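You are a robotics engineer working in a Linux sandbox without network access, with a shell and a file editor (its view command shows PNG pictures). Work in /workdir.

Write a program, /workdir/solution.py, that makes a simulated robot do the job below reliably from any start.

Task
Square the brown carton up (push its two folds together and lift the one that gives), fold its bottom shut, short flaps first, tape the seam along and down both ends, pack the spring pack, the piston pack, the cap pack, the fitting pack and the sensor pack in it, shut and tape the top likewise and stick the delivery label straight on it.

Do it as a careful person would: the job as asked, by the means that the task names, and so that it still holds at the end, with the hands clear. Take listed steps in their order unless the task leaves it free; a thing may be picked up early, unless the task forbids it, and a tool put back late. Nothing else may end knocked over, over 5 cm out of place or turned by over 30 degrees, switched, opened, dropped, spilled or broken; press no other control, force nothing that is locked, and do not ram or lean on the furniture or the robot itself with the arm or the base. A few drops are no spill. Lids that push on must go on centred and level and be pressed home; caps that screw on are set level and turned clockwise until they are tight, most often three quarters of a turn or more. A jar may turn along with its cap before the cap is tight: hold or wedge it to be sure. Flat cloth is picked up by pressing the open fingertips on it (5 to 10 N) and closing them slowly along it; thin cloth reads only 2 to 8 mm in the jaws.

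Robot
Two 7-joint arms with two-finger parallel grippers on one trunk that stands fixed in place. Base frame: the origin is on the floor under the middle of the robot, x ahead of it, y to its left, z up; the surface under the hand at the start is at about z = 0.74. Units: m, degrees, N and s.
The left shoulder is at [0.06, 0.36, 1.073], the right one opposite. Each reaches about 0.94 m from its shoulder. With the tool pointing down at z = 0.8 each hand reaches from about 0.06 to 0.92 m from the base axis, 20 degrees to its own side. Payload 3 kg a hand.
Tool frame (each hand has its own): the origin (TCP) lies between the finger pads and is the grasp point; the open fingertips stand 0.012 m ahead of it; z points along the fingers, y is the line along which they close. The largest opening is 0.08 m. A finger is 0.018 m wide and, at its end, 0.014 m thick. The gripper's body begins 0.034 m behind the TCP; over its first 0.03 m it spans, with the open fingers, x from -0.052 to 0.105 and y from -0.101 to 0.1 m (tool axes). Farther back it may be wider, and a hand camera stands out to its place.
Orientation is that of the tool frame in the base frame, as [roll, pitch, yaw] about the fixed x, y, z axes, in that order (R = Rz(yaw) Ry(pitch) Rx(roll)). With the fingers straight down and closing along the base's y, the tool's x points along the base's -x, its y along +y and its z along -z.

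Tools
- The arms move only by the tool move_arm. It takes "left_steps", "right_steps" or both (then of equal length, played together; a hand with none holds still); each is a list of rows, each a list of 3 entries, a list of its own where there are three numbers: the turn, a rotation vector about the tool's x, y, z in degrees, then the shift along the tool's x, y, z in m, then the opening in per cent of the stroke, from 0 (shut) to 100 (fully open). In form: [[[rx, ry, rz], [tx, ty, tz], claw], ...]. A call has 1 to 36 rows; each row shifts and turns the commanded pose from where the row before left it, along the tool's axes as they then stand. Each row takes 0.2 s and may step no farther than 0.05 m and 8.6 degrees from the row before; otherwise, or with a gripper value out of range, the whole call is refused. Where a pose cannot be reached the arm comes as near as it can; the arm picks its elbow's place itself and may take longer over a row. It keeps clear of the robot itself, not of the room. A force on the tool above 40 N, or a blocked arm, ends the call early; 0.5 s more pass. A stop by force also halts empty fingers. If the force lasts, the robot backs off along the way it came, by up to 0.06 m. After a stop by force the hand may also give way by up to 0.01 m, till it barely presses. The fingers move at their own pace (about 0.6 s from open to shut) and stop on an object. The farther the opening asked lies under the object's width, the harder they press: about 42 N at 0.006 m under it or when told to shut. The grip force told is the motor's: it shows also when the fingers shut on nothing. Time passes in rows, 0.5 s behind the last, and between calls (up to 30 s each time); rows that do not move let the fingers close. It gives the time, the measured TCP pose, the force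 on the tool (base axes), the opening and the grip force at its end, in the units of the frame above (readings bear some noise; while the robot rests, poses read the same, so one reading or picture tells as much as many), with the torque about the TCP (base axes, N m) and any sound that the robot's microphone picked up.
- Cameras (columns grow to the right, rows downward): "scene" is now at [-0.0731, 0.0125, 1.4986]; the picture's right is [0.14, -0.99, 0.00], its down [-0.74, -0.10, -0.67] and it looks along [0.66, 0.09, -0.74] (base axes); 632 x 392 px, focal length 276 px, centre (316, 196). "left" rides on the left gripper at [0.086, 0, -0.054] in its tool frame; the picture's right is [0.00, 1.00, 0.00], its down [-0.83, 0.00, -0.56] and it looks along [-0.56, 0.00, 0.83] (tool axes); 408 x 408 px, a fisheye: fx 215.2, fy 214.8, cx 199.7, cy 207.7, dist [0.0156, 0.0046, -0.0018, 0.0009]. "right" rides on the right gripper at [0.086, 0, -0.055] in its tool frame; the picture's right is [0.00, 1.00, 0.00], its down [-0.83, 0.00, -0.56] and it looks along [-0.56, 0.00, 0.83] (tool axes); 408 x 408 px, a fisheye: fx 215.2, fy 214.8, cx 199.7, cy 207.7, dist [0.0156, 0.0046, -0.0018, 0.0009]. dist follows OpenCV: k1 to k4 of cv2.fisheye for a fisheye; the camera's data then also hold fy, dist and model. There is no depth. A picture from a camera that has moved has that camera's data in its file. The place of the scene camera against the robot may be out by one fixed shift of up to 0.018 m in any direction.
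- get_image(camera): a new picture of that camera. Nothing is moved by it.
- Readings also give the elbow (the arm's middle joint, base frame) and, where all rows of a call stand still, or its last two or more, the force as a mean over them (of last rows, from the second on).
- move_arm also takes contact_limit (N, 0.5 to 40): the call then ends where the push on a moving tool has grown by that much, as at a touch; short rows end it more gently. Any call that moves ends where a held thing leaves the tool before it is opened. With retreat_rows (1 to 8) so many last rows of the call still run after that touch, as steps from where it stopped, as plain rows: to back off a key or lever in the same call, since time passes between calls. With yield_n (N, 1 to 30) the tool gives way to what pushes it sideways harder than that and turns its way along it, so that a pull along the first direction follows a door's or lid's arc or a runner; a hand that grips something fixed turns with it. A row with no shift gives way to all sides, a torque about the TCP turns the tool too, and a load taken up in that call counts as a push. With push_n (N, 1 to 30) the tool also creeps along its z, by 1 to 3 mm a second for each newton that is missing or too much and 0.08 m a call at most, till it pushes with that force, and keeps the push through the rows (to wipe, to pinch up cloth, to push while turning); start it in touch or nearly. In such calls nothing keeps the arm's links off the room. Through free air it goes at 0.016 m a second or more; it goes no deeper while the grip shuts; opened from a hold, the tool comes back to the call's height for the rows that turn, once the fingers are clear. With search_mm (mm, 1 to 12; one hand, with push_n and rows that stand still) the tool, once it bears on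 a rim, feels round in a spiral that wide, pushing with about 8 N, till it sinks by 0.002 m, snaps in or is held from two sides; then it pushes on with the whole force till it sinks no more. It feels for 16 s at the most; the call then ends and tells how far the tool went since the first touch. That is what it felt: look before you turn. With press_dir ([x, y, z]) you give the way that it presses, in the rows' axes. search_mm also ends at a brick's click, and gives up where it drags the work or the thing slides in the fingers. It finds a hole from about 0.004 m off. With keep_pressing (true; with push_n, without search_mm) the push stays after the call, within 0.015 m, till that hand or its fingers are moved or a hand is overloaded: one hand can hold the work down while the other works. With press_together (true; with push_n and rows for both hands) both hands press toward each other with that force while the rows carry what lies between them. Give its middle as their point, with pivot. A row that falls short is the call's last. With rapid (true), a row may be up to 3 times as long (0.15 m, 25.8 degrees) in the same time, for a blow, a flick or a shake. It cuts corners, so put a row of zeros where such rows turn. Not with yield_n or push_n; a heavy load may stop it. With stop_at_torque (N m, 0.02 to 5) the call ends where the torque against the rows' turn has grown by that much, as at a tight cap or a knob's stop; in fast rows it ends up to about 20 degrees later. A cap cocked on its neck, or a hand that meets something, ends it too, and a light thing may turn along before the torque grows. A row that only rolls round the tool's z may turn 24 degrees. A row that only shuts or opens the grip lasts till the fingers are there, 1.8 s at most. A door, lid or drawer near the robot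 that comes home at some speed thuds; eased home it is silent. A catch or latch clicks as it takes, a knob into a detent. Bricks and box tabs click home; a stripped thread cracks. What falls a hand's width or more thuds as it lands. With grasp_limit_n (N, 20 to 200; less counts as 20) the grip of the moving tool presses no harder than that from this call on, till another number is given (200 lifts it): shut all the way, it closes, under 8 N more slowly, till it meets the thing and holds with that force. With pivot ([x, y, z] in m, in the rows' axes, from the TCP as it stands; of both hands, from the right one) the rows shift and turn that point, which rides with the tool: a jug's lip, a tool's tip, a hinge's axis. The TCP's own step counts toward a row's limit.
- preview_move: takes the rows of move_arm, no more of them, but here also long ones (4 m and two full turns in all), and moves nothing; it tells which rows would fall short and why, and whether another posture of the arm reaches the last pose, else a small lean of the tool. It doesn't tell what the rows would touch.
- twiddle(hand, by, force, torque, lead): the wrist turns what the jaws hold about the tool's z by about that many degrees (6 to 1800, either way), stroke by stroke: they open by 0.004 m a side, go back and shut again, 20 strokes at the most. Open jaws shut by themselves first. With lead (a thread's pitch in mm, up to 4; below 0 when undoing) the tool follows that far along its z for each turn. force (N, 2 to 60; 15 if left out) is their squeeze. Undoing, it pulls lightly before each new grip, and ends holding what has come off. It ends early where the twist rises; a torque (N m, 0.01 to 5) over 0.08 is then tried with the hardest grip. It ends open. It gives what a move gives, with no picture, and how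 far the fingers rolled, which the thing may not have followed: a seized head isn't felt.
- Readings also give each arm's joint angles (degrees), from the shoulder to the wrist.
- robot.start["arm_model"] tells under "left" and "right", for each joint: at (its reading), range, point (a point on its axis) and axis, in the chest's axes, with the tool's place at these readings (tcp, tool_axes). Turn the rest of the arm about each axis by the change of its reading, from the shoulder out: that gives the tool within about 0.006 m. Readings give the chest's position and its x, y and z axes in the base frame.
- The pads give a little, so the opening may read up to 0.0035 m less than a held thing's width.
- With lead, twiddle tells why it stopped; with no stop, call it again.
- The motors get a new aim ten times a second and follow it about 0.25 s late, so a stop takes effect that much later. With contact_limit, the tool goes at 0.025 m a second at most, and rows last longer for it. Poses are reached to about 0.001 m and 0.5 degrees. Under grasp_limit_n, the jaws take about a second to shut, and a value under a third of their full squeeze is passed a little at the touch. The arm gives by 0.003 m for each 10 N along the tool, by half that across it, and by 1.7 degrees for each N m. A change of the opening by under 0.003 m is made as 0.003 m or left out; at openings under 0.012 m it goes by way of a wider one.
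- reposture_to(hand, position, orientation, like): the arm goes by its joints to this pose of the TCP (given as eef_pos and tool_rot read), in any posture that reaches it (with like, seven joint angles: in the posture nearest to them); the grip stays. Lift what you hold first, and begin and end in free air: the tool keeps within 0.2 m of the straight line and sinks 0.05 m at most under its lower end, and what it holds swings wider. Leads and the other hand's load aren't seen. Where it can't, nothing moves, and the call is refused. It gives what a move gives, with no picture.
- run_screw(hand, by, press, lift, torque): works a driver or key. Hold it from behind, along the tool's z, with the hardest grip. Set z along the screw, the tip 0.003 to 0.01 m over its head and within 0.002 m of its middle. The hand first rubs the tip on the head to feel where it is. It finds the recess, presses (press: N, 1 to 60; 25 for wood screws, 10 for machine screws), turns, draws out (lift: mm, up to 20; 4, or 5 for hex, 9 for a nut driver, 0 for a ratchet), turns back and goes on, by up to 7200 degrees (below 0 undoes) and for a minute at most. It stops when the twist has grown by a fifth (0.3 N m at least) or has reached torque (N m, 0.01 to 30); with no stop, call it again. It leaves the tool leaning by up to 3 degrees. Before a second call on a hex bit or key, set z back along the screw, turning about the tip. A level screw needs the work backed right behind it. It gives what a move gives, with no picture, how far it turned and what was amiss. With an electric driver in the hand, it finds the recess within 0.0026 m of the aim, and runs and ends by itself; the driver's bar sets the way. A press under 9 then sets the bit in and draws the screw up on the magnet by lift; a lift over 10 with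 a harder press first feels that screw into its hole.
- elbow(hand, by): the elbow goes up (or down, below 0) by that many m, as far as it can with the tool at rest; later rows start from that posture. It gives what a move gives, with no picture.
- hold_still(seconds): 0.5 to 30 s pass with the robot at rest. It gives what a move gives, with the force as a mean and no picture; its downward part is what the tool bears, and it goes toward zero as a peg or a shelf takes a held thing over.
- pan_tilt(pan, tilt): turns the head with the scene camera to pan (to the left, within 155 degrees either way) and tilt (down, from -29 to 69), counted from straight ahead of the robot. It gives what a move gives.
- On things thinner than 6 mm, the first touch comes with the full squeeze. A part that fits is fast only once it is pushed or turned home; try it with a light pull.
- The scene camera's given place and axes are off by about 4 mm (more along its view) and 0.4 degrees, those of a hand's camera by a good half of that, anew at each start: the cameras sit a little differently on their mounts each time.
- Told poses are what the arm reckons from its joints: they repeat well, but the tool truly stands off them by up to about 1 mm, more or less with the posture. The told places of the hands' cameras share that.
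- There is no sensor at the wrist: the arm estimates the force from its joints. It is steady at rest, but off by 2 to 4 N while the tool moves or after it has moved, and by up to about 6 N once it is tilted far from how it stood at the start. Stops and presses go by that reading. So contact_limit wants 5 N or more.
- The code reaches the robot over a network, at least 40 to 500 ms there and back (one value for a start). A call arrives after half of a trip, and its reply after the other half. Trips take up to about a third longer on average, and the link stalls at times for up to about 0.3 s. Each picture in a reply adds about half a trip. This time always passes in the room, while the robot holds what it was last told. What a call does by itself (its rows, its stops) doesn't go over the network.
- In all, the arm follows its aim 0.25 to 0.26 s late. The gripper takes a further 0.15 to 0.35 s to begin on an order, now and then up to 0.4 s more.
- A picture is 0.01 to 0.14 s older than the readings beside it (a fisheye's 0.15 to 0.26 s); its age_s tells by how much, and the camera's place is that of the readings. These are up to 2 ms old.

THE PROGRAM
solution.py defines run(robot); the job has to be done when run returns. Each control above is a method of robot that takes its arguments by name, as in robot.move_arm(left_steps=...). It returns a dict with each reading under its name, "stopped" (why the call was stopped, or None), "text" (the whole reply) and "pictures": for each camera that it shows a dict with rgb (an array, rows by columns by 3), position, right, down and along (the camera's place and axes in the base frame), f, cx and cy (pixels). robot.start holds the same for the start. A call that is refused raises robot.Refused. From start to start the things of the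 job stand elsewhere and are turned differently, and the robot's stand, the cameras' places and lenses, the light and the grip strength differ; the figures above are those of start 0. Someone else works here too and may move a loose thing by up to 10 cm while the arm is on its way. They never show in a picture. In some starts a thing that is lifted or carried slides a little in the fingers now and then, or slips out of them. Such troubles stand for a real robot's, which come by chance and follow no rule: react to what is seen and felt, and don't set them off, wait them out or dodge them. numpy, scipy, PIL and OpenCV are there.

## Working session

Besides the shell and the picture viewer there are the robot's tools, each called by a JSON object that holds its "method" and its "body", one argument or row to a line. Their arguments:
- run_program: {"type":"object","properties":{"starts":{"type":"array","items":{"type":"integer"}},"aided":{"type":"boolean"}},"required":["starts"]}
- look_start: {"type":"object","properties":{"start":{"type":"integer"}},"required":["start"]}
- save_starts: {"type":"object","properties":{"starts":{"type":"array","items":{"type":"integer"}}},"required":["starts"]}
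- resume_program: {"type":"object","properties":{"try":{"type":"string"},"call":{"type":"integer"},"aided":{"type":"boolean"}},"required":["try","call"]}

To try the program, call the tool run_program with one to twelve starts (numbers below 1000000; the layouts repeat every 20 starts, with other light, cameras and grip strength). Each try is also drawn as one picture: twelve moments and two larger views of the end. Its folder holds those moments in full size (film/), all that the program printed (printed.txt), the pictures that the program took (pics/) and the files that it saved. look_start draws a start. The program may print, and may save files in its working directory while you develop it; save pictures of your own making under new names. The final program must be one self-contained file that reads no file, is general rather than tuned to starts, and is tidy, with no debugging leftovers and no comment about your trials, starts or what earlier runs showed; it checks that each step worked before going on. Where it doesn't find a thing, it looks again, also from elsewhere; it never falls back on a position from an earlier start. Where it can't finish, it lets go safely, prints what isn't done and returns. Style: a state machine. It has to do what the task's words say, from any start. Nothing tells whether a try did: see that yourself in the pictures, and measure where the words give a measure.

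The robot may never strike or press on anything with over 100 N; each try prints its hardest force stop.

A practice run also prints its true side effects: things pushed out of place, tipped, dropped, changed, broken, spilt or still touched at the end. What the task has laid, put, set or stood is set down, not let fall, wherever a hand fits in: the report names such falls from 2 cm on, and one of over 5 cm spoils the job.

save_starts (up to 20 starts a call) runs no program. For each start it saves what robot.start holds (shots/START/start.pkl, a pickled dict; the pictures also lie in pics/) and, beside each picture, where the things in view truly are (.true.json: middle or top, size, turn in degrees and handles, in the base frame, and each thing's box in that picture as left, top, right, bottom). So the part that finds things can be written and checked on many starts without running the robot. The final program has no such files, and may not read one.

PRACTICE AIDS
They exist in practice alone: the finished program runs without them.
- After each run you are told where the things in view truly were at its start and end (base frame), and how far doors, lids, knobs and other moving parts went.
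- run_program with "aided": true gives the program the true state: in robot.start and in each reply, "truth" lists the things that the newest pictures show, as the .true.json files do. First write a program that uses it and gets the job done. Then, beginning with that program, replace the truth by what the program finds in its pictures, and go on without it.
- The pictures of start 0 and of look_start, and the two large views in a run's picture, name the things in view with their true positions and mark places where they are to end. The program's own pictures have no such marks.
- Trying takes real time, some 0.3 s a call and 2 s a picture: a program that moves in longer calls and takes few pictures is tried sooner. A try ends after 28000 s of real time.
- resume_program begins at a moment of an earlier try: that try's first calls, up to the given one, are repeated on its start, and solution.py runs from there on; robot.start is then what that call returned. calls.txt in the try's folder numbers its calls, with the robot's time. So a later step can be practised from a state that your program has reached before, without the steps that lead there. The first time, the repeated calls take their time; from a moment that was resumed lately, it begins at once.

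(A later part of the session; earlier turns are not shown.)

```bash
cd /workdir && cat src/40_scene.py
```

```text
# ---------------------------------------------------------------- planning

SHOULDER = {hand: vec(0.06, 0.36 * SIDE[hand], 1.073) for hand in HANDS}
WRIST, WRIST_OFFSET = 0.207, 0.088      # the wrist lies so far behind the TCP and off the tool's axis
ARM_REACH = 0.71                        # from the shoulder to the wrist
# The first packs' ways in the box, as (along, floor): each pushes those before it on to make room for the fingers.
PUSHES = (((-0.031, 0.02), (-0.042, 0.007)),
          ((0.014, 0.027), (-0.012, 0.027), (0.012, 0.027), (0.012, 0.007), (-0.029, 0.007)),
          ((0.015, 0.013), (0.0, 0.013), (0.016, 0.013), (0.016, 0.0035)))


@functools.lru_cache
def hand_points(opening):
    """Points along the edges of all parts of a hand, in the tool's axes."""
    faces = hand_faces(Pose(vec(0, 0, 0), np.eye(3)), list(HAND_PARTS) + finger_parts(opening)).reshape(-1, 6, 4, 3)
    edges = [np.linspace(a, b, 2 + int(np.linalg.norm(b - a) / 0.02))
             for face in faces[:, :4].reshape(-1, 4, 3) for a, b in zip(face, np.roll(face, 1, 0))]
    return np.unique(np.vstack(edges).round(4), axis=0)


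def clearance(points, blocks):
    return min((block.clearance(points) for block in blocks), default=1.0)


def hand_clearance(pose, blocks):
    opening = OPEN if pose.opening is None else round(pose.opening, 3)
    return clearance(hand_points(opening) @ pose.axes.T + pose.at, blocks)


def stretch_margin(hand, pose):
    """How far the wrist stays inside the arm's reach."""
    x, y, z = (pose.backed(WRIST).at - SHOULDER[hand]) @ pose.axes
    return ARM_REACH - math.hypot(math.hypot(x, y) - WRIST_OFFSET, z)


def within_reach(hand, pose):
    return pose.shifted(min(0, stretch_margin(hand, pose) - 0.015) * X)


def reach_margin(hand, pose):
    """Likewise, but none if the wrist would have to turn too far."""
    wrist = pose.backed(WRIST).at - SHOULDER[hand]
    twist = swing_twist(hand, pose.axes)[3] - math.degrees(math.atan2(wrist[1], wrist[0]))
    return stretch_margin(hand, pose) if abs(twist - TWIST_MIDDLE[hand]) < 155 else -1.0


def safest(options, margins, cost, enough):
    """Of the options whose margins all suffice the cheapest, else the one that lacks least."""
    best, best_margin = None, -math.inf
    for option in sorted(options, key=cost):
        margin = enough
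        for value in margins(option):
            margin = min(margin, value)
            if margin <= best_margin:
                break
        else:
            best, best_margin = option, margin
            if margin >= enough:
                break
    return best, best_margin


def spots(xs, ys, yaws):
    return [Spot(*values) for values in itertools.product(xs, ys, yaws)]


def spots_between(first, last, count):
    return [Spot(*values) for values in np.linspace(first, last, count + 1)[1:]]


def intrudes(pack, zones):
    return any(zone.gap(pack.block()) < 0 for zone in zones)


def grasp_margins(pose, blocks):
    yield reach_margin("left", pose)
    yield hand_clearance(pose, blocks)


def grasps(pack, blocks, for_packing):
    """The ways in which the left hand can take a pack, as (turn, tilt), the best first."""
    turns = (0, 180) if for_packing or pack.length > 0.065 else (0, 90, 180, 270)
    tilts = (PACKING_TILT,) if for_packing else (0, PACKING_TILT, 40, -20)
    costs = {}
    for turned, tilt in itertools.product(turns, tilts):
        pose = pack_grasp(pack, turned, tilt)
        margin = min(grasp_margins(pose, blocks))
        if margin > 0.003:
            twist = swing_twist("left", pose.axes)[3]
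            costs[turned, tilt] = max(0.0, 0.008 - margin), abs(tilt - 10) + 30 * (turned % 180 > 0) + abs(twist) / 10
    return sorted(costs, key=costs.get)


def packing_way(box, pack, packed):
    """Where a held pack goes among the packed ones, as (along, left, floor) in turn; or None.

    The hand only fits in near the middle, so the first three packs push each other
    toward the near end, and the last two go on top of them.
    """
    def room(station):
        lying = landed(box, pack, *station)
        yield WALL - 2 * CARD - lying.top
        letting_go = packing_pose(box, pack, *station).opened(pack.width + 0.009)
        yield hand_clearance(letting_go, [other.block() for other in packed])
        beside = [other for other in packed if other.top > lying.floor + 0.004]
        yield min((other.block().gap(lying.block()) for other in beside), default=1.0)

    def margins(station):
        yield from room(station)
        if station[2] > 2 * CARD:
            middle = landed(box, pack, *station).spot.point()[None]
            yield max(-other.block().clearance(middle) - 0.012 for other in packed if other.top == station[2])

    def cost(station):
        lying = landed(box, pack, *station)
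        under = [other for other in packed if other.top == lying.floor]
        return lying.floor + min((other.spot.distance(lying.spot) for other in under), default=0.0)
    if len(packed) < len(PUSHES):
        way = [(along, -0.012, floor) for along, floor in PUSHES[len(packed)]]
        if min(room(way[0])) > -0.006:
            return way
    floors = [2 * CARD] + [other.top for other in packed]
    options = itertools.product(np.arange(-0.042, 0.016, 0.003), (-0.012, -0.02, -0.03, -0.004), floors)
    station, margin = safest(options, margins, cost, -0.003)
    return [station] if margin > -0.006 else None


def regrasp(box, packed):
    """If the last pack blocks the middle of the box too early, the pose to take it again; else None."""
    *others, pack = packed
    along, left, _ = box.local(pack.spot.point())
    if len(packed) >= len(PUSHES) or along < -0.028:
        return None
    reached, skew = np.clip(along, -0.015, 0.016), wrap(pack.spot.yaw - box.yaw - 90, 180)
    opening = pack.width * cos(skew) + 0.02 * abs(sin(skew)) + 2 * abs(along - reached) + 0.01
    pose = packing_pose(box, pack, reached, np.clip(left, -0.03, -0.004), pack.floor - 0.005).opened(opening)
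    fits = opening <= OPEN and abs(skew) < 35 and hand_clearance(pose, [other.block() for other in others]) > -0.006
    return pose if fits else None


class Scene:
    """Where the things on the table were last seen, and where there is room to work."""

    def __init__(self):
        self.area = self.leaflet = self.label = None
        self.gun = None                                     # where it belongs
        self.packs = {pack.name: pack for pack in PACKS}    # those not yet packed, in their order
        self.upset = set()                                  # those that may lie on another face
        self.carton = None                                  # its spot and its faces
        self.opening = self.work = self.taping = None       # where the carton is to be for each task

    def survey(self, views):
        """Finds all things and plans the work; True if they are all there."""
        area = table_area(views)
        self.leaflet, flat = find_leaflet(views, area), find_flat(views)
        if not self.leaflet or not flat:
            return False
        along, left, _ = np.moveaxis(self.leaflet.local(ground(0)), -1, 0)
        self.area = area * ((along < 0) | (abs(left) > 0.7 * LEAFLET_WIDTH))
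        self.carton = flat, flat_block(flat).faces()
        self.gun = find_gun(views, self.gun)[0]
        self.label = find_label(views, self.area, self.label)
        if not self.gun or not self.label:
            return False
        self.opening, self.work, self.taping = self.opening_spot(), self.work_spot(), self.taping_spot()
        self.find_packs(views, self.packs)
        return True

    def masked(self, views, pack):
        """The views without all that might be taken for the pack."""
        solids = [block.faces() for block in self.fixtures()]
        if bounds(*self.carton).height[1] > 2 * FLAT[2]:
            solids.append(self.carton[1])
        if pack.colour == WHITE:
            solids += [other.block().faces() for other in self.packs.values() if other.spot and other.name != pack.name]
        views = [copy.copy(view) for view in views]
        for view in views:
            view.hide(np.vstack(solids))
            view.confine(ground(0)[self.area > 0])
        return views

    def pack_area(self):
        return cv2.erode(self.area, np.ones((5, 5))) * (np.hypot(GROUND_X[:, None], GROUND_Y) < 1.0)

    def find_packs(self, views, names):
        """Looks for the named packs on the table and returns the names of those it finds."""
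        found = []
        for name in sorted(names, key=lambda n: self.packs[n].colour == WHITE):
            pack = self.packs[name]
            ways = pack.ways_to_lie() if name in self.upset else [pack]
            pack = find_pack(self.masked(views, pack), ways, self.pack_area())
            if pack and self.table_margin(pack.spot.point()[None]) > 0:
                self.packs[name] = pack
                found.append(name)
        return found

    def close_looks(self, views, pack):
        """Poses from which the left hand has a close look at the places where the pack may be."""
        patches = layers(self.masked(views, pack), lambda view: view.pack(pack.colour, growth=FAINT_GROWTH))
        for x, y in pack_places(patches, pack, self.pack_area()):
            poses = [within_reach("left", Pose(vec(x, y, TABLE + height), DOWN, OPEN))
                     for height in (0.16, 0.2, 0.25, 0.32)]
            yield safest(poses, lambda pose: [hand_clearance(pose, self.obstacles())], lambda pose: pose.at[2], 0.03)[0]

    def table_margin(self, points):
        """How far the points stay inside the table's usable part."""
        return read_plan(cv2.distanceTransform(self.area.astype(np.uint8), cv2.DIST_L2, 3) * CELL, points).min()

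    def feeder_blocks(self):
        return [feeder_block(self.label), label_block(self.label, FEEDER[2])]

    def fixtures(self):
        """What has to stay in its place."""
        return self.feeder_blocks() + list(gun_blocks(self.gun)) + leaflet_blocks(self.leaflet)

    def clutter(self):
        """What might be taken for card."""
        warm_packs = [pack.block() for pack in self.packs.values() if pack.spot and pack.colour[0] > 0]
        return warm_packs + list(gun_blocks(self.gun))

    def obstacles(self, but=None):
        if not self.work:
            return []
        packs = [pack.block() for pack in self.packs.values() if pack.spot and pack.name != but]
        return packs + [bounds(*self.carton)] + self.fixtures()

    def opening_spot(self):
        """Where the flat carton has room to be opened."""
        fixtures, now = self.fixtures(), self.carton[0]

        def margins(flat):
            wall = wall_spot(flat)
            yield self.table_margin(wall.point()[None]) - 0.07
            yield reach_margin("left", fold_stop(wall, 2))
            for pose in (fold_nest(wall, 10, -0.015, 0.006), fold_stop(wall, 88, 0.01), fold_push(wall, 2, -0.008)):
                yield hand_clearance(pose, fixtures) + 0.004
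            yield min(flat_block(flat).gap(block) for block in fixtures)
            yield clearance(edge_points(lying_faces(wall, 122)).reshape(-1, 3), fixtures)
        options = spots(np.arange(0.56, 0.72, 0.01), np.arange(-0.36, -0.04, 0.005), (0, -8, 8))
        return safest(options, margins, lambda s: abs(s.x - 0.59) + abs(s.y - now.y) + 0.003 * abs(s.yaw), 0.015)[0]

    def work_spot(self):
        """Where the standing carton is folded, turned over and packed."""
        fixtures = self.fixtures()

        def margins(box):
            yield self.table_margin(box.point()[None]) - 0.085
            yield stretch_margin("left", packing_pose(box, PACKS[0], -0.042, -0.015, 0.007)) - 0.02
            for side in (1, -1):
                for pose in (squeeze_pose(box.point(0.045, 0, 0.092), box, side, 0, 0.015),
                             squeeze_pose(box.point(-0.045, 0, 0.165), box, side, -180, 0.015),
                             squeeze_pose(box.point(0.05, 0, 0.168), box, side, -90, 0.015),
                             long_flap_pose(box, True, side, -42, 0.02), short_flap_pose(box, True, side, 0)):
                    yield hand_clearance(pose, fixtures) + 0.005
            yield clearance(Standing(box, True, left=-45, right=-45).faces().reshape(-1, 3), fixtures) - 0.02
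        options = spots(np.arange(0.55, 0.67, 0.01), np.arange(-0.3, -0.04, 0.01), (0,))
        return safest(options, margins, lambda s: s.distance(Spot(0.58, -0.18, 0)), 0.01)[0]

    def taping_spot(self):
        """Where the gun gets at both ends; the nearer the robot, the more the box has to turn."""
        fixtures = self.fixtures()

        def margins(box):
            yield self.table_margin(box.point(-0.078)[None]) - 0.01
            yield clearance(Standing(box, True, 90, 90, 90, 90, 90).faces().reshape(-1, 3), fixtures) - 0.03
            far = roller_pose(box, True, 0.145, -0.055, 8)
            yield stretch_margin("right", far)
            yield hand_clearance(far, leaflet_blocks(self.leaflet)) + 0.005
            yield clearance(box.point(0.245, 0, 0.145)[None], fixtures) + 0.005
        options = [Spot(x, y, np.interp(x, [0.53, 0.65], [28, 16]))
                   for x in np.arange(0.53, 0.66, 0.01) for y in np.arange(-0.26, -0.1, 0.01)]
        return safest(options, margins, lambda s: s.distance(Spot(0.6, -0.2, 0)), 0.015)[0]

    def work_zones(self):
        """The room that the carton and the hands at work on it will take up, the open box's last."""
        way = [flat_block(spot) for spot in spots_between(self.carton[0], self.opening, 3)]
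        return way + [Block(self.opening, (-0.135, 0.135), (-0.25, 0.255), (0, 0.001)),
                      Block(self.taping, (-0.17, 0.19), span(0.23), (0, 0.001)),
                      Block(self.work, (-0.17, 0.19), span(0.28), (0, 0.2))]

    def packable(self, pack, box_zone, moved=None):
        """Whether the pack can be taken when its turn comes, maybe with another one moved."""
        packs = {**self.packs, **({moved.name: moved} if moved else {})}
        later = list(packs.values())[list(packs).index(pack.name) + 1:]
        return bool(grasps(pack, [other.block() for other in later] + [box_zone] + self.fixtures(), True))

    def in_the_way(self, pack, zones):
        return intrudes(pack, zones) or not self.packable(pack, zones[-1])

    def staging(self, pack, zones, picky):
        """A grasp, and the pack at a free place outside the zones; or None.

        If picky, the place leaves the hand room to pack this pack and the others.
        """
        now, blocks = pack.spot, self.obstacles(pack.name)
        ways = grasps(pack, blocks, False)
        ready = [other for other in self.packs.values() if other != pack and not self.in_the_way(other, zones)]

        def setting_down(moved):
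            return safest(ways, lambda way: grasp_margins(pack_grasp(moved, *way), blocks), ways.index, 0.008)

        def margins(moved):
            block = moved.block()
            yield min(zone.gap(block) for zone in zones[-4:])
            yield min(other.gap(block) for other in blocks + zones[:-4]) - 0.015
            yield self.table_margin(block.rim()) - 0.01
            for other in ([moved] + ready) * picky:
                yield 1.0 if self.packable(other, zones[-1], moved) else -1.0
            yield setting_down(moved)[1]
        if not ways:
            return None
        places = [s for s in spots(np.arange(0.38, 0.86, 0.02), np.arange(-0.05, 0.5, 0.02), (0,))
                  if clearance(s.point()[None], zones + blocks) > 0.03 and self.table_margin(s.point()[None]) > 0.035]
        options = [pack.at(s._replace(yaw=now.yaw + turned)) for s in places for turned in range(-180, 180, 30)]
        moved, margin = safest(options, margins,
                               lambda p: p.spot.distance(now) + abs(p.spot.yaw - now.yaw) / 1500, 0.008)
        return (setting_down(moved)[0], moved) if margin > 0.003 else None

    def drag(self, pack):
        """The hand, the pose and the shift that draw a hemmed-in pack into the open, or None."""
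        blocks = self.obstacles(pack.name)

        def has_room(shift):
            block, halfway = pack.shifted(shift).block(), pack.shifted(shift / 2).block()
            return (self.table_margin(block.rim()) > 0.01 and min(other.gap(block) for other in blocks) > -0.003
                    and min(other.gap(halfway) for other in blocks if other.height[0] < 0.05) > -0.008)

        def margins(option):
            hand, pose, shift = option
            for share in (0, 1, 0.5):
                yield reach_margin(hand, pose.shifted(share * shift)) + 0.004
                yield hand_clearance(pose.shifted(share * shift), blocks)
        costs = {}
        for shift in (length * heading(way) for length in (0.035, 0.06, 0.09, 0.12) for way in range(60, 301, 20)):
            if has_room(shift):
                freed = grasps(pack.shifted(shift), blocks, False)
                if freed or shift[0] < -0.03:
                    costs[tuple(shift)] = shift[0] + 1.2 * np.linalg.norm(shift) + (not freed)
        touches = [(hand, drag_pose(pack, *angles)) for hand in HANDS
                   for angles in itertools.product(range(0, 360, 20), (90, -90), (10, 17))]
        options = [(hand, pose, vec(*shift)) for hand, pose in touches
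                   if min(margins((hand, pose, vec(0, 0, 0)))) > 0.002 for shift in costs]
        option, margin = safest(options, margins, lambda o: costs[tuple(o[2])], 0.008)
        return option if margin > 0.002 else None

    def gun_in_place(self, gun, side, edgewise):
        return side > 0 and not edgewise and gun.is_near(self.gun, 0.03, 15)

    def gun_margins(self, pose):
        """How well the right hand gets to a pose at the gun, between the wall and the other things."""
        edge = GROUND_Y[self.area.any(0)].min()
        wall = Block(Spot(0.5, edge, 0), span(2), (-1, -0.01), (0, 1))
        yield reach_margin("right", pose)
        yield reach_margin("right", pose.at_height(1.07))
        yield hand_clearance(pose, [wall, bounds(*self.carton)] + leaflet_blocks(self.leaflet))

    def gun_end(self, gun, side):
        """Which way the camera points to take the gun by its end, and the margin for that."""
        return safest((-1, 1), lambda toward: self.gun_margins(gun_end_grasp(gun, side, toward)), lambda t: 0, 0.02)

    def gun_drag(self, gun, side):
        """The pose on the middle of the gun's roll, and the shifts that draw it into the open."""
        def margins(shift):
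            yield self.table_margin(gun.point(0.02)[None] + shift) - 0.05
            yield self.gun_end(gun.shifted(shift), side)[1]
        shifts = [self.gun.point() + vec(x, y, 0) - gun.point()
                  for x in (-0.08, -0.04, 0, 0.04) for y in (-0.12, -0.06, 0, 0.06)]
        shift = safest(shifts, margins, np.linalg.norm, 0.04)[0]
        return self.gun_stroke(gun.point(0.037, 0.01 * side, 0.056), shift), [shift]

    def gun_tipping(self, gun, side):
        """The pose on top of the roll of a gun that stands on its edge, and the shifts that tip it onto its plate."""
        top = edgewise_gun_faces(gun, side)[..., 2].max() - TABLE + 0.001
        lever = top * Z - 0.014 * side * gun.left
        shifts = [turn(gun.along, -side * angle) @ lever - lever for angle in sweep(0, 42, 5)]
        return self.gun_stroke(gun.point(0.033, 0.02 * side, top), shifts[-1]), shifts

    def gun_stroke(self, tips, shift):
        """A pose with the shut fingertips at that place, from which the hand can make the shift."""
        poses = [Pose(tips, aim(-Z, heading(azimuth)), 0.0).backed(TIP) for azimuth in range(0, 360, 30)]
        pose, margin = safest(poses, lambda p: (*self.gun_margins(p), *self.gun_margins(p.shifted(shift))),
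                              lambda p: p.axes[0, 0], 0.02)
        if margin < 0:
            raise Trouble("the hand cannot get at the tape gun")
        return pose

    def route(self, hand, start, goal, load=0.0):
        """Up, across over all that stands on the table, and down; a load hangs so far below.

        Low down near its shoulder a hand is in line with its forearm, so it rises to turn there.
        """
        blocks = self.obstacles()
        near = min(np.linalg.norm((pose.at - SHOULDER[hand])[:2]) for pose in (start, goal)) < 0.46
        lowest = 0.98 if near and deviation(start, goal)[1] > 30 else min(start.at[2], goal.at[2], 1.16)
        for height in np.arange(lowest, 1.17, 0.02):
            way = [pose.at_height(max(height, pose.at[2])) for pose in (start, goal)]
            poses = between(hand, *way, 16)
            below = np.array([p.at + 0.05 * heading(a) - load * Z for p in poses for a in range(0, 360, 45)])
            if min(hand_clearance(p, blocks) for p in poses) > 0.015 and (not load or clearance(below, blocks) > 0.01):
                break
        return way + [goal]
```

```bash
cd /workdir && cat src/00_base.py
```

```text
"""Erects a carton, tapes its bottom, packs it, tapes its top and labels it.

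The job is a state machine (class Job). Each state looks with the hand cameras,
acts, checks the result and names the next state. Units: m, degrees, N.
"""
import collections
import copy
import functools
import itertools
import math
from typing import NamedTuple

import cv2
import numpy as np
from scipy.spatial.transform import Rotation

# ---------------------------------------------------------------- geometry

X, Y, Z = np.eye(3)
HANDS = ("left", "right")
SIDE = {"left": 1, "right": -1}


def vec(*numbers):
    return np.array(numbers, float)


def unit(v):
    return v / np.linalg.norm(v)


def sin(degrees):
    return math.sin(math.radians(degrees))


def cos(degrees):
    return math.cos(math.radians(degrees))


def wrap(degrees, period=360):
    return (degrees + period / 2) % period - period / 2


def heading(yaw):
    return vec(cos(yaw), sin(yaw), 0)


def turn(axis, degrees):
    return Rotation.from_rotvec(axis * degrees, degrees=True).as_matrix()


def aim(fingers, camera):
    """Tool axes with the fingers along one direction and the camera toward another."""
    z = unit(fingers)
    x = unit(camera - z * (camera @ z))
    return np.column_stack([x, np.cross(z, x), z])


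def leaning(toward, degrees):
    """The direction straight down, leant toward a level direction."""
    return -Z * cos(degrees) + toward * sin(degrees)


def sweep(first, last, step):
    """Evenly spaced values after the first, up to and including the last."""
    return np.linspace(first, last, 1 + max(1, math.ceil(abs(last - first) / step)))[1:]


class Pose(NamedTuple):
    """Where a tool is to be; an opening of None leaves the jaws as they are."""
    at: np.ndarray
    axes: np.ndarray
    opening: float = None

    def shifted(self, by):
        return self._replace(at=self.at + by)

    def backed(self, by):
        return self.shifted(-by * self.axes[:, 2])

    def at_height(self, z):
        return self.shifted((z - self.at[2]) * Z)

    def opened(self, opening):
        return self._replace(opening=opening)


def placing(tool_point, at, axes, opening=None):
    """The pose that brings a point of the tool to a place."""
    return Pose(at - axes @ tool_point, axes, opening)


class Spot(NamedTuple):
    """Where a thing stands on the table and which way its long axis points."""
    x: float
    y: float
    yaw: float

    @property
    def along(self):
        return heading(self.yaw)

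    @property
    def left(self):
        return heading(self.yaw + 90)

    def point(self, along=0.0, left=0.0, height=0.0):
        return vec(self.x, self.y, TABLE + height) + along * self.along + left * self.left

    def local(self, points):
        return (points - self.point()) @ np.column_stack([self.along, self.left, Z])

    def shifted(self, by):
        return Spot(self.x + by[0], self.y + by[1], self.yaw)

    def distance(self, other):
        return math.hypot(self.x - other.x, self.y - other.y)

    def is_near(self, other, distance, degrees):
        return self.distance(other) < distance and abs(wrap(self.yaw - other.yaw)) < degrees


class Block(NamedTuple):
    """An upright box, given by its ranges in the axes of a spot."""
    spot: Spot
    along: tuple
    left: tuple
    height: tuple

    def faces(self):
        corners = np.array([self.spot.point(*c) for c in itertools.product(self.along, self.left, self.height)])
        return corners[[[0, 1, 3, 2], [4, 5, 7, 6], [0, 1, 5, 4], [2, 3, 7, 6], [0, 2, 6, 4], [1, 3, 7, 5]]]

    def rim(self, height=None):
        """Points all round the block's top."""
        top = self.faces()[5]
        points = np.vstack([np.linspace(a, b, 2 + int(np.linalg.norm(b - a) / 0.01))
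                            for a, b in zip(top, np.roll(top, 1, 0))])
        return points if height is None else points * vec(1, 1, 0) + (TABLE + height) * Z

    def clearance(self, points):
        """Distance of the nearest point from the room that the block and its shadow take up."""
        low = vec(self.along[0], self.left[0], -1)
        high = vec(self.along[1], self.left[1], self.height[1])
        local = self.spot.local(points)
        return np.maximum(low - local, local - high).max(-1).min()

    def gap(self, other):
        """Distance between the footprints of two blocks; below zero, how far they overlap."""
        def apart(block, corners):
            low, high = np.transpose([block.along, block.left])
            local = block.spot.local(corners)[:, :2]
            return max(*(low - local.max(0)), *(local.min(0) - high))
        return max(apart(self, other.faces()[5]), apart(other, self.faces()[5]))


def span(size):
    return -size / 2, size / 2


# ------------------------------------------------- measures of the things

TABLE = 0.74
CARD = 0.0035
LENGTH, WIDTH, WALL, FLAP = 0.24, 0.16, 0.101, 0.08
SLEEVE = WALL + 2 * FLAP
HINGE = {True: 0.1035, False: 0.182}    # upper long creases over the table: upright or bottom up
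SHORT_DROP = 0.004                      # the short flaps' creases lie this much lower
FLAT, FLAT_SKEW = (0.401, SLEEVE, 0.008), 2
FEEDER = (0.118, 0.12, 0.075)
LABEL_PANEL, LABEL_WIDTH = 0.038, 0.076
FEEDER_EDGE = -0.033                    # the edge that the label overhangs, from the label's middle
LEAFLET_WIDTH = 0.43


class Pack(NamedTuple):
    """A pack's measures as it lies, its spot if that is known, and the height of what it lies on."""
    name: str
    length: float
    width: float
    height: float
    colour: tuple
    spot: Spot = None
    floor: float = 0.0

    @property
    def top(self):
        return self.floor + self.height

    def at(self, spot):
        return self._replace(spot=spot)

    def shifted(self, by):
        return self.at(self.spot.shifted(by))

    def block(self):
        return Block(self.spot, span(self.length), span(self.width), (self.floor, self.top))

    def ways_to_lie(self):
        a, b, c = sorted(self[1:4], reverse=True)
        return [Pack(self.name, *size, *self[4:]) for size in ((a, b, c), (a, c, b), (b, c, a))]


# Colours are (warmth, greenness): log ratios of the channels, counted from the table's.
CARD_COLOUR, RED, WHITE = (0.335, 0.02), (0.75, -0.48), (-0.14, -0.02)
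PACKS = (Pack("spring pack", 0.060, 0.045, 0.032, (1.2, 0.45)),
         Pack("piston pack", 0.070, 0.050, 0.030, (-0.85, -0.04)),
         Pack("cap pack", 0.090, 0.046, 0.042, WHITE),
         Pack("fitting pack", 0.055, 0.042, 0.030, (-0.45, 0.42)),
         Pack("sensor pack", 0.050, 0.040, 0.036, (1.2, -0.02)))


# Ranges in the tool's axes: body, cable block, camera and its bracket, flange, wrist.
HAND_PARTS = (((-0.019, 0.019), (-0.101, 0.101), (-0.1, -0.034)),
              ((-0.052, -0.028), (-0.017, 0.017), (-0.078, -0.042)),
              ((0.078, 0.107), (-0.014, 0.014), (-0.077, -0.047)),
              ((0.02, 0.08), (-0.008, 0.008), (-0.09, -0.07)),
              ((-0.04, 0.04), (-0.04, 0.04), (-0.16, -0.105)),
              ((-0.047, 0.047), (-0.047, 0.047), (-0.26, -0.16)))


def finger_parts(opening):
    return [part for s in (1, -1) for part in (
        ((-0.009, 0.009), (s * opening / 2, s * (opening / 2 + 0.014)), (-0.02, 0.0125)),
        ((-0.01, 0.01), (s * opening / 2, s * (opening / 2 + 0.026)), (-0.04, -0.012)))]


def hand_faces(pose, parts):
    faces = np.vstack([Block(Spot(0, 0, 0), *part).faces() for part in parts]) - TABLE * Z
    return faces @ pose.axes.T + pose.at


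def flat_block(spot):
    """The flat carton; its spot points from the bottom flaps to the top flaps."""
    return Block(spot, span(FLAT[1]), span(FLAT[0]), (0, FLAT[2]))


def feeder_block(label):
    """The feeder under a label, whose spot points from its free end to its far end."""
    return Block(label, (FEEDER_EDGE, FEEDER_EDGE + FEEDER[0]), span(FEEDER[1]), (0, FEEDER[2]))


def label_block(spot, height):
    return Block(spot, span(3 * LABEL_PANEL), span(LABEL_WIDTH), (height - 0.0005, height))


def held_label_faces(hand, across, out, twist):
    """The label as it droops from the jaws, when it has slid and turned in them by so much."""
    fold, half = 0.028 * Z, LABEL_WIDTH / 2 * X
    ends = (fold - LABEL_PANEL * Z, fold + 2 * LABEL_PANEL * vec(0, -sin(9), cos(9)))
    faces = np.array([[fold - half, fold + half, end + half, end - half] for end in ends])
    return (faces @ turn(Y, twist).T + vec(across, 0, out)) @ hand.axes.T + hand.at


def leaflet_blocks(foot):
    """The leaflet leans back from the middle of its foot; steps stand in for its slope."""
    return [Block(foot, (0.37 * low, 0.2), span(LEAFLET_WIDTH), (0, low + 0.03)) for low in np.arange(0, 0.26, 0.03)]


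def gun_blocks(spot):
    """Handle, roll and head of the lying tape gun; its spot points from handle to head."""
    return (Block(spot, (-0.1535, -0.022), (-0.027, -0.005), (0.014, 0.044)),
            Block(spot, (-0.016, 0.09), (-0.043, 0.063), (0, 0.058)),
            Block(spot, (0.09, 0.155), (-0.063, -0.015), (0, 0.058)))


def disc_faces(ring):
    """Fills a ring of twelve points."""
    return [[ring[i], ring[i + 1], ring[10 - i], ring[11 - i]] for i in range(5)]


def gun_faces(spot, side=1):
    """The gun's red parts, its handle and its roll's hub; flipped (side -1), its plate hides much of them."""
    if side > 0:
        ring = [spot.point(0.034 + 0.0355 * cos(a), 0.01 + 0.0355 * sin(a), 0.057) for a in range(0, 360, 30)]
        handle = gun_blocks(spot)[0].faces()
    else:
        ring = [spot.point(0.034 + 0.0355 * cos(a), -0.01 - 0.0355 * sin(a), 0.052) for a in np.linspace(20, 160, 12)]
        handle = Block(spot, (-0.1535, -0.045), (0.005, 0.027), (0.011, 0.041)).faces()
        handle[..., 2] += 0.07 * spot.local(handle)[..., 0]
    return np.vstack([handle, disc_faces(ring)])


def edgewise_gun_faces(spot, side):
    """Handle and roll of the gun when it stands on its edge, its plate to the left (1) or right (-1)."""
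    lying = Spot(0, 0, 0)
    low, high = ([lying.point(0.036 + 0.053 * cos(a), 0.01 + 0.053 * sin(a), height) for a in range(0, 360, 30)]
                 for height in (0.005, 0.053))
    rim = [[low[i - 1], low[i], high[i], high[i - 1]] for i in range(12)]
    faces = np.vstack([gun_blocks(lying)[0].faces(), rim, disc_faces(low), disc_faces(high)]) - lying.point(0, 0, 0.029)
    pitch, height = (6.7, 0.045) if side > 0 else (20.6, 0.049)
    return faces @ (turn(Z, spot.yaw) @ turn(Y, -pitch) @ turn(X, 90 * side)).T + spot.point(0, 0, height)


def lying_faces(spot, skew):
    """The open sleeve on its front wall, the side walls at the skew angle to it."""
    rise = -spot.left * WIDTH * cos(skew) + Z * (WIDTH * sin(skew) + CARD)
    low = [spot.point(0, s * (LENGTH / 2 + CARD), 0.001) for s in (1, -1)]
    corners = [low[0], low[1], low[1] + rise, low[0] + rise]
    half = spot.along * SLEEVE / 2
    return np.array([[a - half, a + half, b + half, b - half] for a, b in zip(corners, corners[1:] + corners[:1])])


class Standing(NamedTuple):
    """The standing carton; flap angles count from vertical (0) inward to shut (90)."""
    spot: Spot
    upright: bool
    skew: float = 90.0
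    left: float = 0.0
    right: float = 0.0
    near: float = 0.0
    far: float = 0.0

    def is_splayed(self):
        return max(self.left, self.right) < -25

    def faces(self):
        spot = self.spot
        across = (WIDTH / 2 + CARD) * (spot.along * cos(self.skew) + spot.left * sin(self.skew))
        half = (LENGTH / 2 + CARD) * spot.along
        corners = [spot.point() + a * half + b * across for a, b in ((-1, 1), (1, 1), (1, -1), (-1, -1))]
        faces = [corners] if self.upright else []
        for k, angle in enumerate((self.left, self.far, self.right, self.near)):
            a, b = corners[k], corners[(k + 1) % 4]
            edge = unit(b - a)
            crease = Z * (HINGE[self.upright] + CARD * max(0, sin(angle)) - SHORT_DROP * (k % 2))
            flap = FLAP * (Z * cos(angle) + vec(edge[1], -edge[0], 0) * sin(angle))
            first, last = a + crease + CARD * edge, b + crease - CARD * edge
            faces += [[a, b, b + crease, a + crease], [first, last, last + flap, first + flap]]
        return np.array(faces)


def bounds(spot, faces):
    """The block, in the axes of a spot, that holds all the faces."""
    local = spot.local(faces.reshape(-1, 3))
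    return Block(spot, *zip(local.min(0), local.max(0)))
```

```bash
cd /workdir && cat src/10_vision.py
```

```text
# ------------------------------------------------------------------ vision

FAINT_GROWTH = 15                       # pixels by which a patch may grow into its faint edges


def ramp(values, zero, one):
    return np.clip((values - zero) / (one - zero), 0, 1).astype(np.float32)


def blur(image, sigma):
    return cv2.GaussianBlur(image.astype(np.float32), (0, 0), sigma)


def sample(image, pixels):
    pixels = pixels.astype(np.float32).reshape(len(pixels), -1, 2)
    return cv2.remap(image.astype(np.float32), pixels, None, cv2.INTER_LINEAR, borderValue=0)


def edge_points(faces, count=10):
    """Points along the edges of the faces, as faces x edges x count x 3."""
    share = ((np.arange(count) + 0.5) / count)[:, None]
    return faces[:, :, None] * (1 - share) + np.roll(faces, -1, 1)[:, :, None] * share


class View:
    """A picture of a hand camera, with the hand's own parts masked out."""

    def __init__(self, picture, hand_pose):
        self.picture = picture
        self.eye = np.array(picture["position"])
        self.axes = np.column_stack([picture[axis] for axis in ("right", "down", "along")])
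        red, green, blue = np.moveaxis(np.log(blur(picture["rgb"], 0.8) + 2), -1, 0)
        self.warm, self.green = red - blue, green - (red + blue) / 2
        self.light = (red + green + blue) / 3
        rows, columns = np.indices(red.shape)
        self.free = np.hypot(columns - picture["cx"], rows - picture["cy"]) < 1.07 * picture["f"]
        self.hide(hand_faces(hand_pose, finger_parts(hand_pose.opening) + [HAND_PARTS[0]]), 6)
        self.free[int(picture["cy"] + 0.68 * picture["f"]):] = False

    def project(self, points):
        x, y, z = np.moveaxis((points - self.eye) @ self.axes, -1, 0)
        radius = np.hypot(x, y) + 1e-9
        angle = np.arctan2(radius, z)
        bend = np.minimum(angle, 1.5) ** 2
        scale = angle * np.polyval([*self.picture["dist"][::-1], 1], bend) / radius
        return np.stack([self.picture["cx"] + self.picture["f"] * x * scale,
                         self.picture["cy"] + self.picture["fy"] * y * scale], -1)

    def silhouette(self, faces):
        mask = np.zeros(self.warm.shape, np.uint8)
        corners = np.concatenate([faces[:, :, None], edge_points(faces, 6)], 2)
        ahead = ((faces - self.eye) @ self.axes[:, 2] > 0).any(1)
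        for outline in self.project(corners).reshape(len(faces), -1, 2)[ahead]:
            cv2.fillPoly(mask, [np.round(outline * 16).astype(np.int32)], 1, shift=4)
        return mask

    def hide(self, faces, margin=2):
        self.free = self.free & (cv2.dilate(self.silhouette(faces), np.ones((2 * margin + 1,) * 2)) == 0)

    def confine(self, points):
        """Hides all but the close neighbourhood of the points."""
        pixels = self.project(points).round().astype(int)
        columns, rows = pixels[((pixels >= 0) & (pixels < self.free.shape[::-1])).all(1)].T
        mask = np.zeros(self.free.shape, np.uint8)
        mask[rows, columns] = 1
        self.free = self.free & (cv2.dilate(mask, np.ones((9, 9))) > 0)

    def table_cast(self):
        """The table's colour in this camera, found as the commonest one beside the card's."""
        pixels = self.project(ground(0))
        seen = sample(self.free, pixels) > 0.99
        warm, green = (sample(blur(c, 1.5), pixels)[seen] for c in (self.warm, self.green))
        guesses = np.arange(-0.4, 0.6, 0.005)
        votes = [sum(math.sqrt(np.sum(abs(warm - g - offset) < 0.025)) for offset in (0, 0, CARD_COLOUR[0]))
                 for g in guesses]
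        table = abs(warm - guesses[np.argmax(votes)]) < 0.04
        return np.median(warm[table]), np.median(green[table])

    def balance(self, cast):
        """Counts colour and lightness from the table's."""
        self.warm = self.warm - cast[0]
        self.green = self.green - cast[1]
        table = self.free & (self.table() > 0.5)
        self.light = self.light - np.median(self.light[table if table.sum() > 500 else self.free])
        return self

    def table(self):
        return ramp(np.hypot(blur(self.warm, 1), blur(self.green, 1)), 0.08, 0.02)

    def card(self):
        """How much each pixel is card; at the edges, as its share in the mix with what lies behind."""
        shade, rgb = ramp(self.warm, 0.04, 0.3), blur(self.picture["rgb"], 0.6)
        cores = [cv2.erode(core.astype(np.float32), np.ones((size, size)))
                 for core, size in ((shade > 0.7, 3), (shade < 0.4, 7))]
        inner, outer = (blur(rgb * core[..., None], 3) / (blur(core, 3)[..., None] + 1e-6) for core in cores)
        tint = inner - outer * (inner * outer).sum(-1, keepdims=True) / ((outer ** 2).sum(-1, keepdims=True) + 1)
        share = np.clip((rgb * tint).sum(-1) / ((inner * tint).sum(-1) + 1), 0, 1)
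        at_edge = (sum(cores) == 0) & (np.minimum(blur(cores[0], 3), blur(cores[1], 3)) > 0.004)
        return np.where(at_edge, share, shade)

    def tape(self):
        return ramp(self.warm, 0.42, 0.56)

    def dark(self):
        return ramp(self.light, -0.35, -1.0) * ramp(self.warm, 0.0, -0.1)

    def bright(self):
        return ramp(self.light, -0.1, 0.3) * ramp(self.warm, 0.05, -0.05)

    def paper(self):
        return ramp(blur(self.warm, 1), -0.02, -0.06) * ramp(blur(self.warm, 1), -0.2, -0.15)

    def white(self):
        return (ramp(self.warm, -0.01, -0.12) * ramp(self.warm, -0.34, -0.24)
                * ramp(self.green, 0.12, 0.06) * ramp(self.light, -1.1, -0.8))

    def tinted(self, colour, on_card=False):
        """How much each pixel is of the colour, from 0 to 1; shaded card is itself rather warm."""
        least, full = 0.12, 0.6
        if on_card and colour[0] > 0:
            least = np.interp(self.light, [-1.0, -0.4], [0.5, 0.28])
            full = least + 0.3
        strength = math.hypot(*colour)
        along = (self.warm * colour[0] + self.green * colour[1]) / strength
        across = abs(self.warm * colour[1] - self.green * colour[0]) / strength
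        return ramp(along / strength, least, full) * ramp(across - 0.12 * along, 0.14, 0.06)

    def red(self):
        return self.tinted(RED)

    def pack(self, colour, on_card=False, growth=0):
        """The patches of a pack's colour, with the white labels inside them filled in.

        They grow by so many pixels into what has the colour faintly, as the thin rim of a far pack has.
        """
        if colour == WHITE:
            return self.white()
        tint = self.tinted(colour, on_card)
        if on_card and colour[0] > 0:       # on the box's dark floor, colour bleeds outward and grain looks warm
            glow = tint * np.exp(self.light)
            tint = tint * ramp(glow / (cv2.dilate(glow, np.ones((9, 9))) + 1e-6), 0.3, 0.6)
            _, labels, stats, _ = cv2.connectedComponentsWithStats((tint > 0.45).astype(np.uint8))
            tint = tint * ((stats[labels, cv2.CC_STAT_AREA] > 40) & (labels > 0))
        core = ((tint > 0.55) & self.free).astype(np.uint8)
        faint = (tint > (0.36 if colour[0] > 0 else 0.2)) & self.free
        for _ in range(growth):
            core = cv2.dilate(core, np.ones((3, 3))) & faint
        filled = np.zeros_like(core)
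        outlines, _ = cv2.findContours(cv2.morphologyEx(core, cv2.MORPH_CLOSE, np.ones((7, 7))),
                                       cv2.RETR_EXTERNAL, cv2.CHAIN_APPROX_SIMPLE)
        for hull in map(cv2.convexHull, outlines):
            if cv2.contourArea(hull) < 0.3 * self.picture["f"] ** 2:
                cv2.fillConvexPoly(filled, hull, 1)
        return np.maximum(blur(filled, 0.8), tint * cv2.dilate(filled, np.ones((7, 7))))


def layers(views, shade):
    """The views, each with a shade made of it."""
    return [(view, shade(view)) for view in views]


CELL = 0.004
GROUND_X, GROUND_Y = np.arange(0.28, 1.15, CELL), np.arange(-0.85, 0.55, CELL)


def ground(height):
    """A level grid of points over the table."""
    x, y = np.meshgrid(GROUND_X, GROUND_Y, indexing="ij")
    return np.stack([x, y, np.full_like(x, TABLE + height)], -1)


def plan_view(shaded, height):
    """The shades laid on a level grid, nearer views counting more."""
    points = ground(height)
    total, weights = 0, 1e-6
    for view, shade in shaded:
        pixels = view.project(points)
        weight = (sample(view.free, pixels) > 0.99) / np.linalg.norm(points - view.eye, axis=-1) ** 6
        total = total + weight * sample(shade, pixels)
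        weights = weights + weight
    return (total / weights).astype(np.float32)


def read_plan(plan, points):
    return sample(plan, (points[:, 1::-1] - (GROUND_Y[0], GROUND_X[0])) / CELL)


def peaks(plan, size, count):
    """The middles of the strongest patches of about that size."""
    cells = int(size / CELL) | 1
    plan = blur(cv2.blur(plan, (cells, cells)), 2)
    for _ in range(count):
        i, j = np.unravel_index(plan.argmax(), plan.shape)
        if plan[i, j] < 0.03:
            return
        yield GROUND_X[i], GROUND_Y[j]
        plan[max(0, i - cells // 2):i + cells // 2, max(0, j - cells // 2):j + cells // 2] = 0


def trace(view, shade, model, values, reach, offsets):
    """For the model's outline in a view: edge strength across it, and how it moves with the values."""
    faces = model(*values)
    pixels = view.project(edge_points(faces))
    tangent = np.gradient(pixels, axis=2).reshape(-1, 2)
    pixels = pixels.reshape(-1, 2)
    length = np.linalg.norm(tangent, axis=1) + 1e-9
    normal = tangent[:, ::-1] * vec(1, -1) / length[:, None]
    inside = sample(view.silhouette(faces), pixels[:, None] + vec(-2, 2)[:, None] * normal[:, None])
    normal *= np.sign(inside[:, 0] - inside[:, 1])[:, None]
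    clear = sample(view.free, pixels[:, None] + vec(-3, 0, 3)[:, None] * normal[:, None]).min(1) > 0.99
    used = clear & (abs(inside[:, 0] - inside[:, 1]) > 0.8)
    if not used.any():
        return np.zeros((0, len(offsets))), np.zeros((0, len(values))), np.zeros(0)
    lines = pixels[used, None] + offsets[:, None] * normal[used, None]
    step = [sample(shade, lines + side * 1.8 * normal[used, None]) for side in (-1, 1)]
    strength = np.clip(step[0] - step[1], 0, 1) * sample(view.free, lines)
    motion = [20 * ((view.project(edge_points(model(*(values + nudge / 20)))).reshape(-1, 2) - pixels) * normal).sum(1)
              for nudge in np.diag(reach)]
    return strength, np.array(motion).T[used], length[used]


def along_rows(table, offsets, wanted):
    """Each row of the table, whose columns belong to the offsets, read at the wanted offset."""
    place = np.interp(wanted, offsets, np.linspace(0, len(offsets) - 1.001, len(offsets)))
    rows, low = np.arange(len(table)), place.astype(int)
    return table[rows, low] * (low + 1 - place) + table[rows, low + 1] * (place - low)


def settle(strength, motion, weight, gaps, width):
    """The change of all values at once that draws the outline onto the edges close to it."""
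    change = np.zeros(motion.shape[1])
    damping = 0.02 * weight.sum()
    for _ in range(6):
        left = gaps - (motion @ change)[:, None]
        pull = strength * np.exp(-(left / width) ** 2 / 2)
        weighted = motion.T * weight / (pull.sum(1) + 1)
        change += np.linalg.solve(weighted * pull.sum(1) @ motion + damping * np.eye(len(change)),
                                  weighted @ (pull * left).sum(1) - damping * change)
    return np.clip(change, -1, 1)


def fit(shaded, model, guess, reach, levels=5):
    """Moves a model's outline onto the edges of a shade, in ever finer searches.

    The first three values (x, y, yaw) are searched together, further ones each by itself.
    Returns the values and the share of the outline that lies on an edge.
    """
    values, reach = vec(*guess), vec(*reach)
    offsets = np.arange(-40, 40.1, 0.5)
    steps = np.linspace(-1, 1, 7)
    groups = [[0, 1, 2]] + [[k] for k in range(3, len(values))]
    quality = 0.0
    for level in range(levels):
        narrowed = reach * vec(*[0.5] * 3, *[0.7] * (len(values) - 3)) ** level
        traces = [trace(view, shade, model, values, narrowed, offsets) for view, shade in shaded]
        strength, motion, weight = (np.concatenate(part) for part in zip(*traces))
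        if weight.sum() < 25:
            return values, 0.0
        width = max(0.5, abs(motion[:, :2]).max() / 6)
        smooth = cv2.GaussianBlur(strength.astype(np.float32), (41, 1), 2 * width)
        change = np.zeros(len(values))
        for group in groups:
            trials = np.tile(change, (len(steps) ** len(group), 1))
            trials[:, group] = list(itertools.product(steps, repeat=len(group)))
            score = along_rows(smooth, offsets, trials @ motion.T) @ weight
            change = trials[np.argmax(score - 0.002 * weight.sum() * (trials ** 2).sum(1))]
        change += settle(strength, motion, weight, offsets - (motion @ change)[:, None], width + 1)
        values += change * narrowed
        on_outline = along_rows(cv2.dilate(strength, np.ones((1, 3))), offsets, motion @ change)
        quality = ramp(on_outline, 0.1, 0.45) @ weight / weight.sum()
    return values, quality


def search(shaded, model, seeds, reach):
    """The best fit from many first guesses."""
    rough = sorted((fit(shaded, model, seed, reach, 2) for seed in seeds), key=lambda f: -f[1])
    fine = [fit(shaded, model, values, vec(*reach) / 2) for values, _ in rough[:4]]
    return max(fine, key=lambda f: f[1], default=(None, 0.0))


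def best_spot(shaded, faces, guess, seeds, reach):
    """The spot whose faces fit, near the guess if that fits well, else anywhere; and how well."""
    def model(*values):
        return faces(Spot(*values))
    best = search(shaded, model, [guess] if guess else [], reach)
    if best[1] < 0.8:
        other = search(shaded, model, seeds(), reach)
        best = other if other[1] > best[1] + 0.12 * (best[1] >= 0.6) else best
    return (Spot(*best[0]), best[1]) if best[1] >= 0.6 else (None, 0.0)


def find_flat(views, guess=None):
    card = layers(views, View.card)

    def seeds():
        return [(x, y, yaw) for x, y in peaks(plan_view(card, FLAT[2]), 0.3, 1) for yaw in range(-45, 46, 15)]
    return best_spot(card, lambda s: flat_block(s).faces(), guess, seeds, (0.045, 0.045, 10))[0]


def find_gun(views, guess=None):
    """The gun's spot (or None), the side on which it lies, and whether it stands on its edge instead."""
    def attempt(side, edgewise):
        shaded = layers(views, View.tape if edgewise else View.red)
        faces = edgewise_gun_faces if edgewise else gun_faces

        def seeds():
            plan = plan_view(layers(views, View.red), 0.04)
            places = [Spot(x, y, yaw).shifted(-along * heading(yaw)) for x, y in peaks(plan, 0.05, 3)
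                      for yaw in range(-180, 180, 15) for along in (0.034, -0.1)]
            plan = blur(plan_view(shaded, 0.04), 4)
            return sorted(places, key=lambda s: -read_plan(plan, np.array([s.point(0.034), s.point(-0.1)])).min())[:10]
        spot, quality = best_spot(shaded, lambda s: faces(s, side), guess, seeds, (0.02, 0.02, 18))
        return quality, (spot, side, edgewise)
    fits = [attempt(1, False)]
    if fits[0][0] < 0.85:
        fits += [attempt(-1, False), attempt(1, True), attempt(-1, True)]
    return max(fits, key=lambda f: f[0])[1]


def find_label(views, allowed, guess=None):
    """The label on its feeder: a bright sheet with a dark surround."""
    bright = layers(views, View.bright)

    def seeds():
        surround = blur(plan_view(layers(views, View.dark), FEEDER[2]), 8)
        plan = np.sqrt(blur(plan_view(bright, FEEDER[2]), 6) * surround) * allowed
        return [(x + dx, y, yaw) for x, y in peaks(plan, 0.08, 2) for dx in (-0.03, 0) for yaw in (-30, 0, 30)]
    return best_spot(bright, lambda s: label_block(s, FEEDER[2]).faces(), guess, seeds, (0.025, 0.025, 18))[0]


def find_label_on(views, guess, height):
    """The label where it sticks on the card."""
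    white = layers(views, lambda view: 1 - view.card())
    return best_spot(white, lambda s: label_block(s, height).faces(), guess, list, (0.025, 0.025, 18))[0]


def find_held_label(views, hand):
    """How far the label has slid and turned in the hand, as (across, out, twist); None if it is not seen."""
    seeds = itertools.product((-0.015, 0, 0.015), (0, 0.015), (-15, 0, 15))
    model = functools.partial(held_label_faces, hand)
    slip, quality = search(layers(views, View.white), model, seeds, (0.012, 0.012, 12))
    return slip if quality > 0.6 else None


def pack_places(patches, pack, allowed):
    """The likeliest places of a pack: where a patch of its colour stands out."""
    plan = plan_view(patches, pack.floor + 0.7 * pack.height)
    return list(peaks((plan - blur(plan, pack.length / CELL)) * allowed, pack.length, 3))


def find_pack(views, ways, allowed):
    """Of the ways in which a pack may lie, the one that the views show, with its spot; or None."""
    def attempt(pack, patches):
        def seeds():
            return [(x, y, yaw) for x, y in pack_places(patches, pack, allowed) for yaw in range(0, 180, 30)]
        spot, quality = best_spot(patches, lambda s: pack.at(s).block().faces(), pack.spot, seeds, (0.018, 0.018, 18))
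        if spot and pack.spot:
            spot = spot._replace(yaw=pack.spot.yaw + wrap(spot.yaw - pack.spot.yaw, 180))
        return quality, pack.at(spot)
    colour, on_card, fits = ways[0].colour, ways[0].floor > 0, []
    for growth in (0,) if on_card or colour == WHITE else (0, FAINT_GROWTH):
        patches = layers(views, lambda view: view.pack(colour, on_card, growth))
        fits += [attempt(way, patches) for way in ways]
        quality, pack = max(fits, key=lambda f: f[0])
        if quality > 0.85:
            break
    return pack if pack.spot else None


def find_packed(view, ways, box, others):
    """Likewise for a pack in the box, among others whose labels are as white as it may be."""
    view = copy.copy(view)
    for other in others:
        if ways[0].colour == WHITE or other.floor > ways[0].top - 0.01:
            view.hide(other.block().faces(), 0)
    inside = (abs(box.local(ground(0))[..., :2]) < vec(LENGTH, WIDTH) / 2).all(-1)
    pack = find_pack([view], ways, inside)
    return pack if pack and (abs(box.local(pack.spot.point())[:2]) < vec(LENGTH, WIDTH) / 2).all() else None


def tape_cover(views, box, upright):
    """How much of the far end, the seam and the near end the views show to be taped."""
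    top, end = HINGE[upright] + CARD, LENGTH / 2 + CARD
    stretches = (((end, top - 0.04), (end, top - 0.02), box.along), ((0.102, top), (-0.11, top), Z),
                 ((-end, top - 0.012), (-end, top - 0.04), -box.along))
    shares = []
    for first, last, normal in stretches:
        points = np.array([[box.point(along, left, height) for left in (-0.008, 0, 0.008)]
                           for along, height in np.linspace(first, last, 20)])
        taped = [sample(view.tape() * view.free, view.project(points)) > 0.4
                 for view in views if (view.eye - points.mean((0, 1))) @ normal > 0]
        shares.append(np.mean(np.any(taped, 0)))
    return shares


def find_carton(views, faces, guess, shapes, spread):
    """Fits the carton's spot and some angles, of which the first set is the likeliest.

    Returns the spot, the angles and the fit's quality.
    """
    card = layers(views, View.card)

    def model(x, y, yaw, *angles):
        return faces(Spot(x, y, yaw), *angles)

    def centred(x, y, yaw, angles):
        middle = model(0, 0, yaw, *angles).mean((0, 1))
        return x - middle[0], y - middle[1], yaw, *angles
    reach = vec(0.024, 0.024, 8, *spread)
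    best = search(card, model, [(*guess, *shapes[0])], reach)
    if best[1] < 0.8:
        seeds = [centred(x, y, guess.yaw + turned, angles) for x, y in peaks(plan_view(card, 0.06), 0.2, 1)
                 for turned in range(-80, 90, 20) for angles in shapes]
        best = max(best, search(card, model, seeds + [(*guess, *angles) for angles in shapes], 1.6 * reach),
                   key=lambda f: f[1])
    values, quality = fit(card, model, best[0], reach / 4)
    return Spot(*values[:3]), values[3:], quality


def table_area(views):
    """The cells of the level grid that lie on the table: the hull of all that has its colour."""
    table = (plan_view(layers(views, View.table), 0) > 0.5).astype(np.uint8)
    table = cv2.morphologyEx(table, cv2.MORPH_OPEN, np.ones((5, 5)))
    _, labels, stats, _ = cv2.connectedComponentsWithStats(table)
    i, j = np.nonzero((stats[labels, cv2.CC_STAT_AREA] > 600) & (table > 0))
    area = np.zeros_like(table)
    if len(i):
        cv2.fillConvexPoly(area, cv2.convexHull(np.column_stack([j, i])), 1)
    return area


def find_leaflet(views, area):
    """The spot of the leaflet's foot, pointing away from the robot; or None."""
    paper = cv2.morphologyEx((plan_view(layers(views, View.paper), 0) * area > 0.5).astype(np.uint8),
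                             cv2.MORPH_OPEN, np.ones((2, 3)))
    count, labels, stats, _ = cv2.connectedComponentsWithStats(paper)
    wide = [k for k in range(1, count) if stats[k, cv2.CC_STAT_WIDTH] * CELL > 0.25
            and stats[k, cv2.CC_STAT_HEIGHT] * CELL > 0.08]
    if not wide:
        return None
    sheet = labels == max(wide, key=lambda k: stats[k, cv2.CC_STAT_AREA])
    columns = np.flatnonzero(sheet.any(0))
    feet = np.column_stack([GROUND_X[sheet.argmax(0)[columns]], GROUND_Y[columns], np.zeros(len(columns))])

    def on_line(spot):
        return feet[abs(spot.local(feet)[:, 0]) < 0.006]
    line = max((Spot(x, y, yaw) for x, y, _ in feet[::3] for yaw in range(-25, 26)), key=lambda s: len(on_line(s)))
    return Spot(*on_line(line)[:, :2].mean(0), line.yaw)
```

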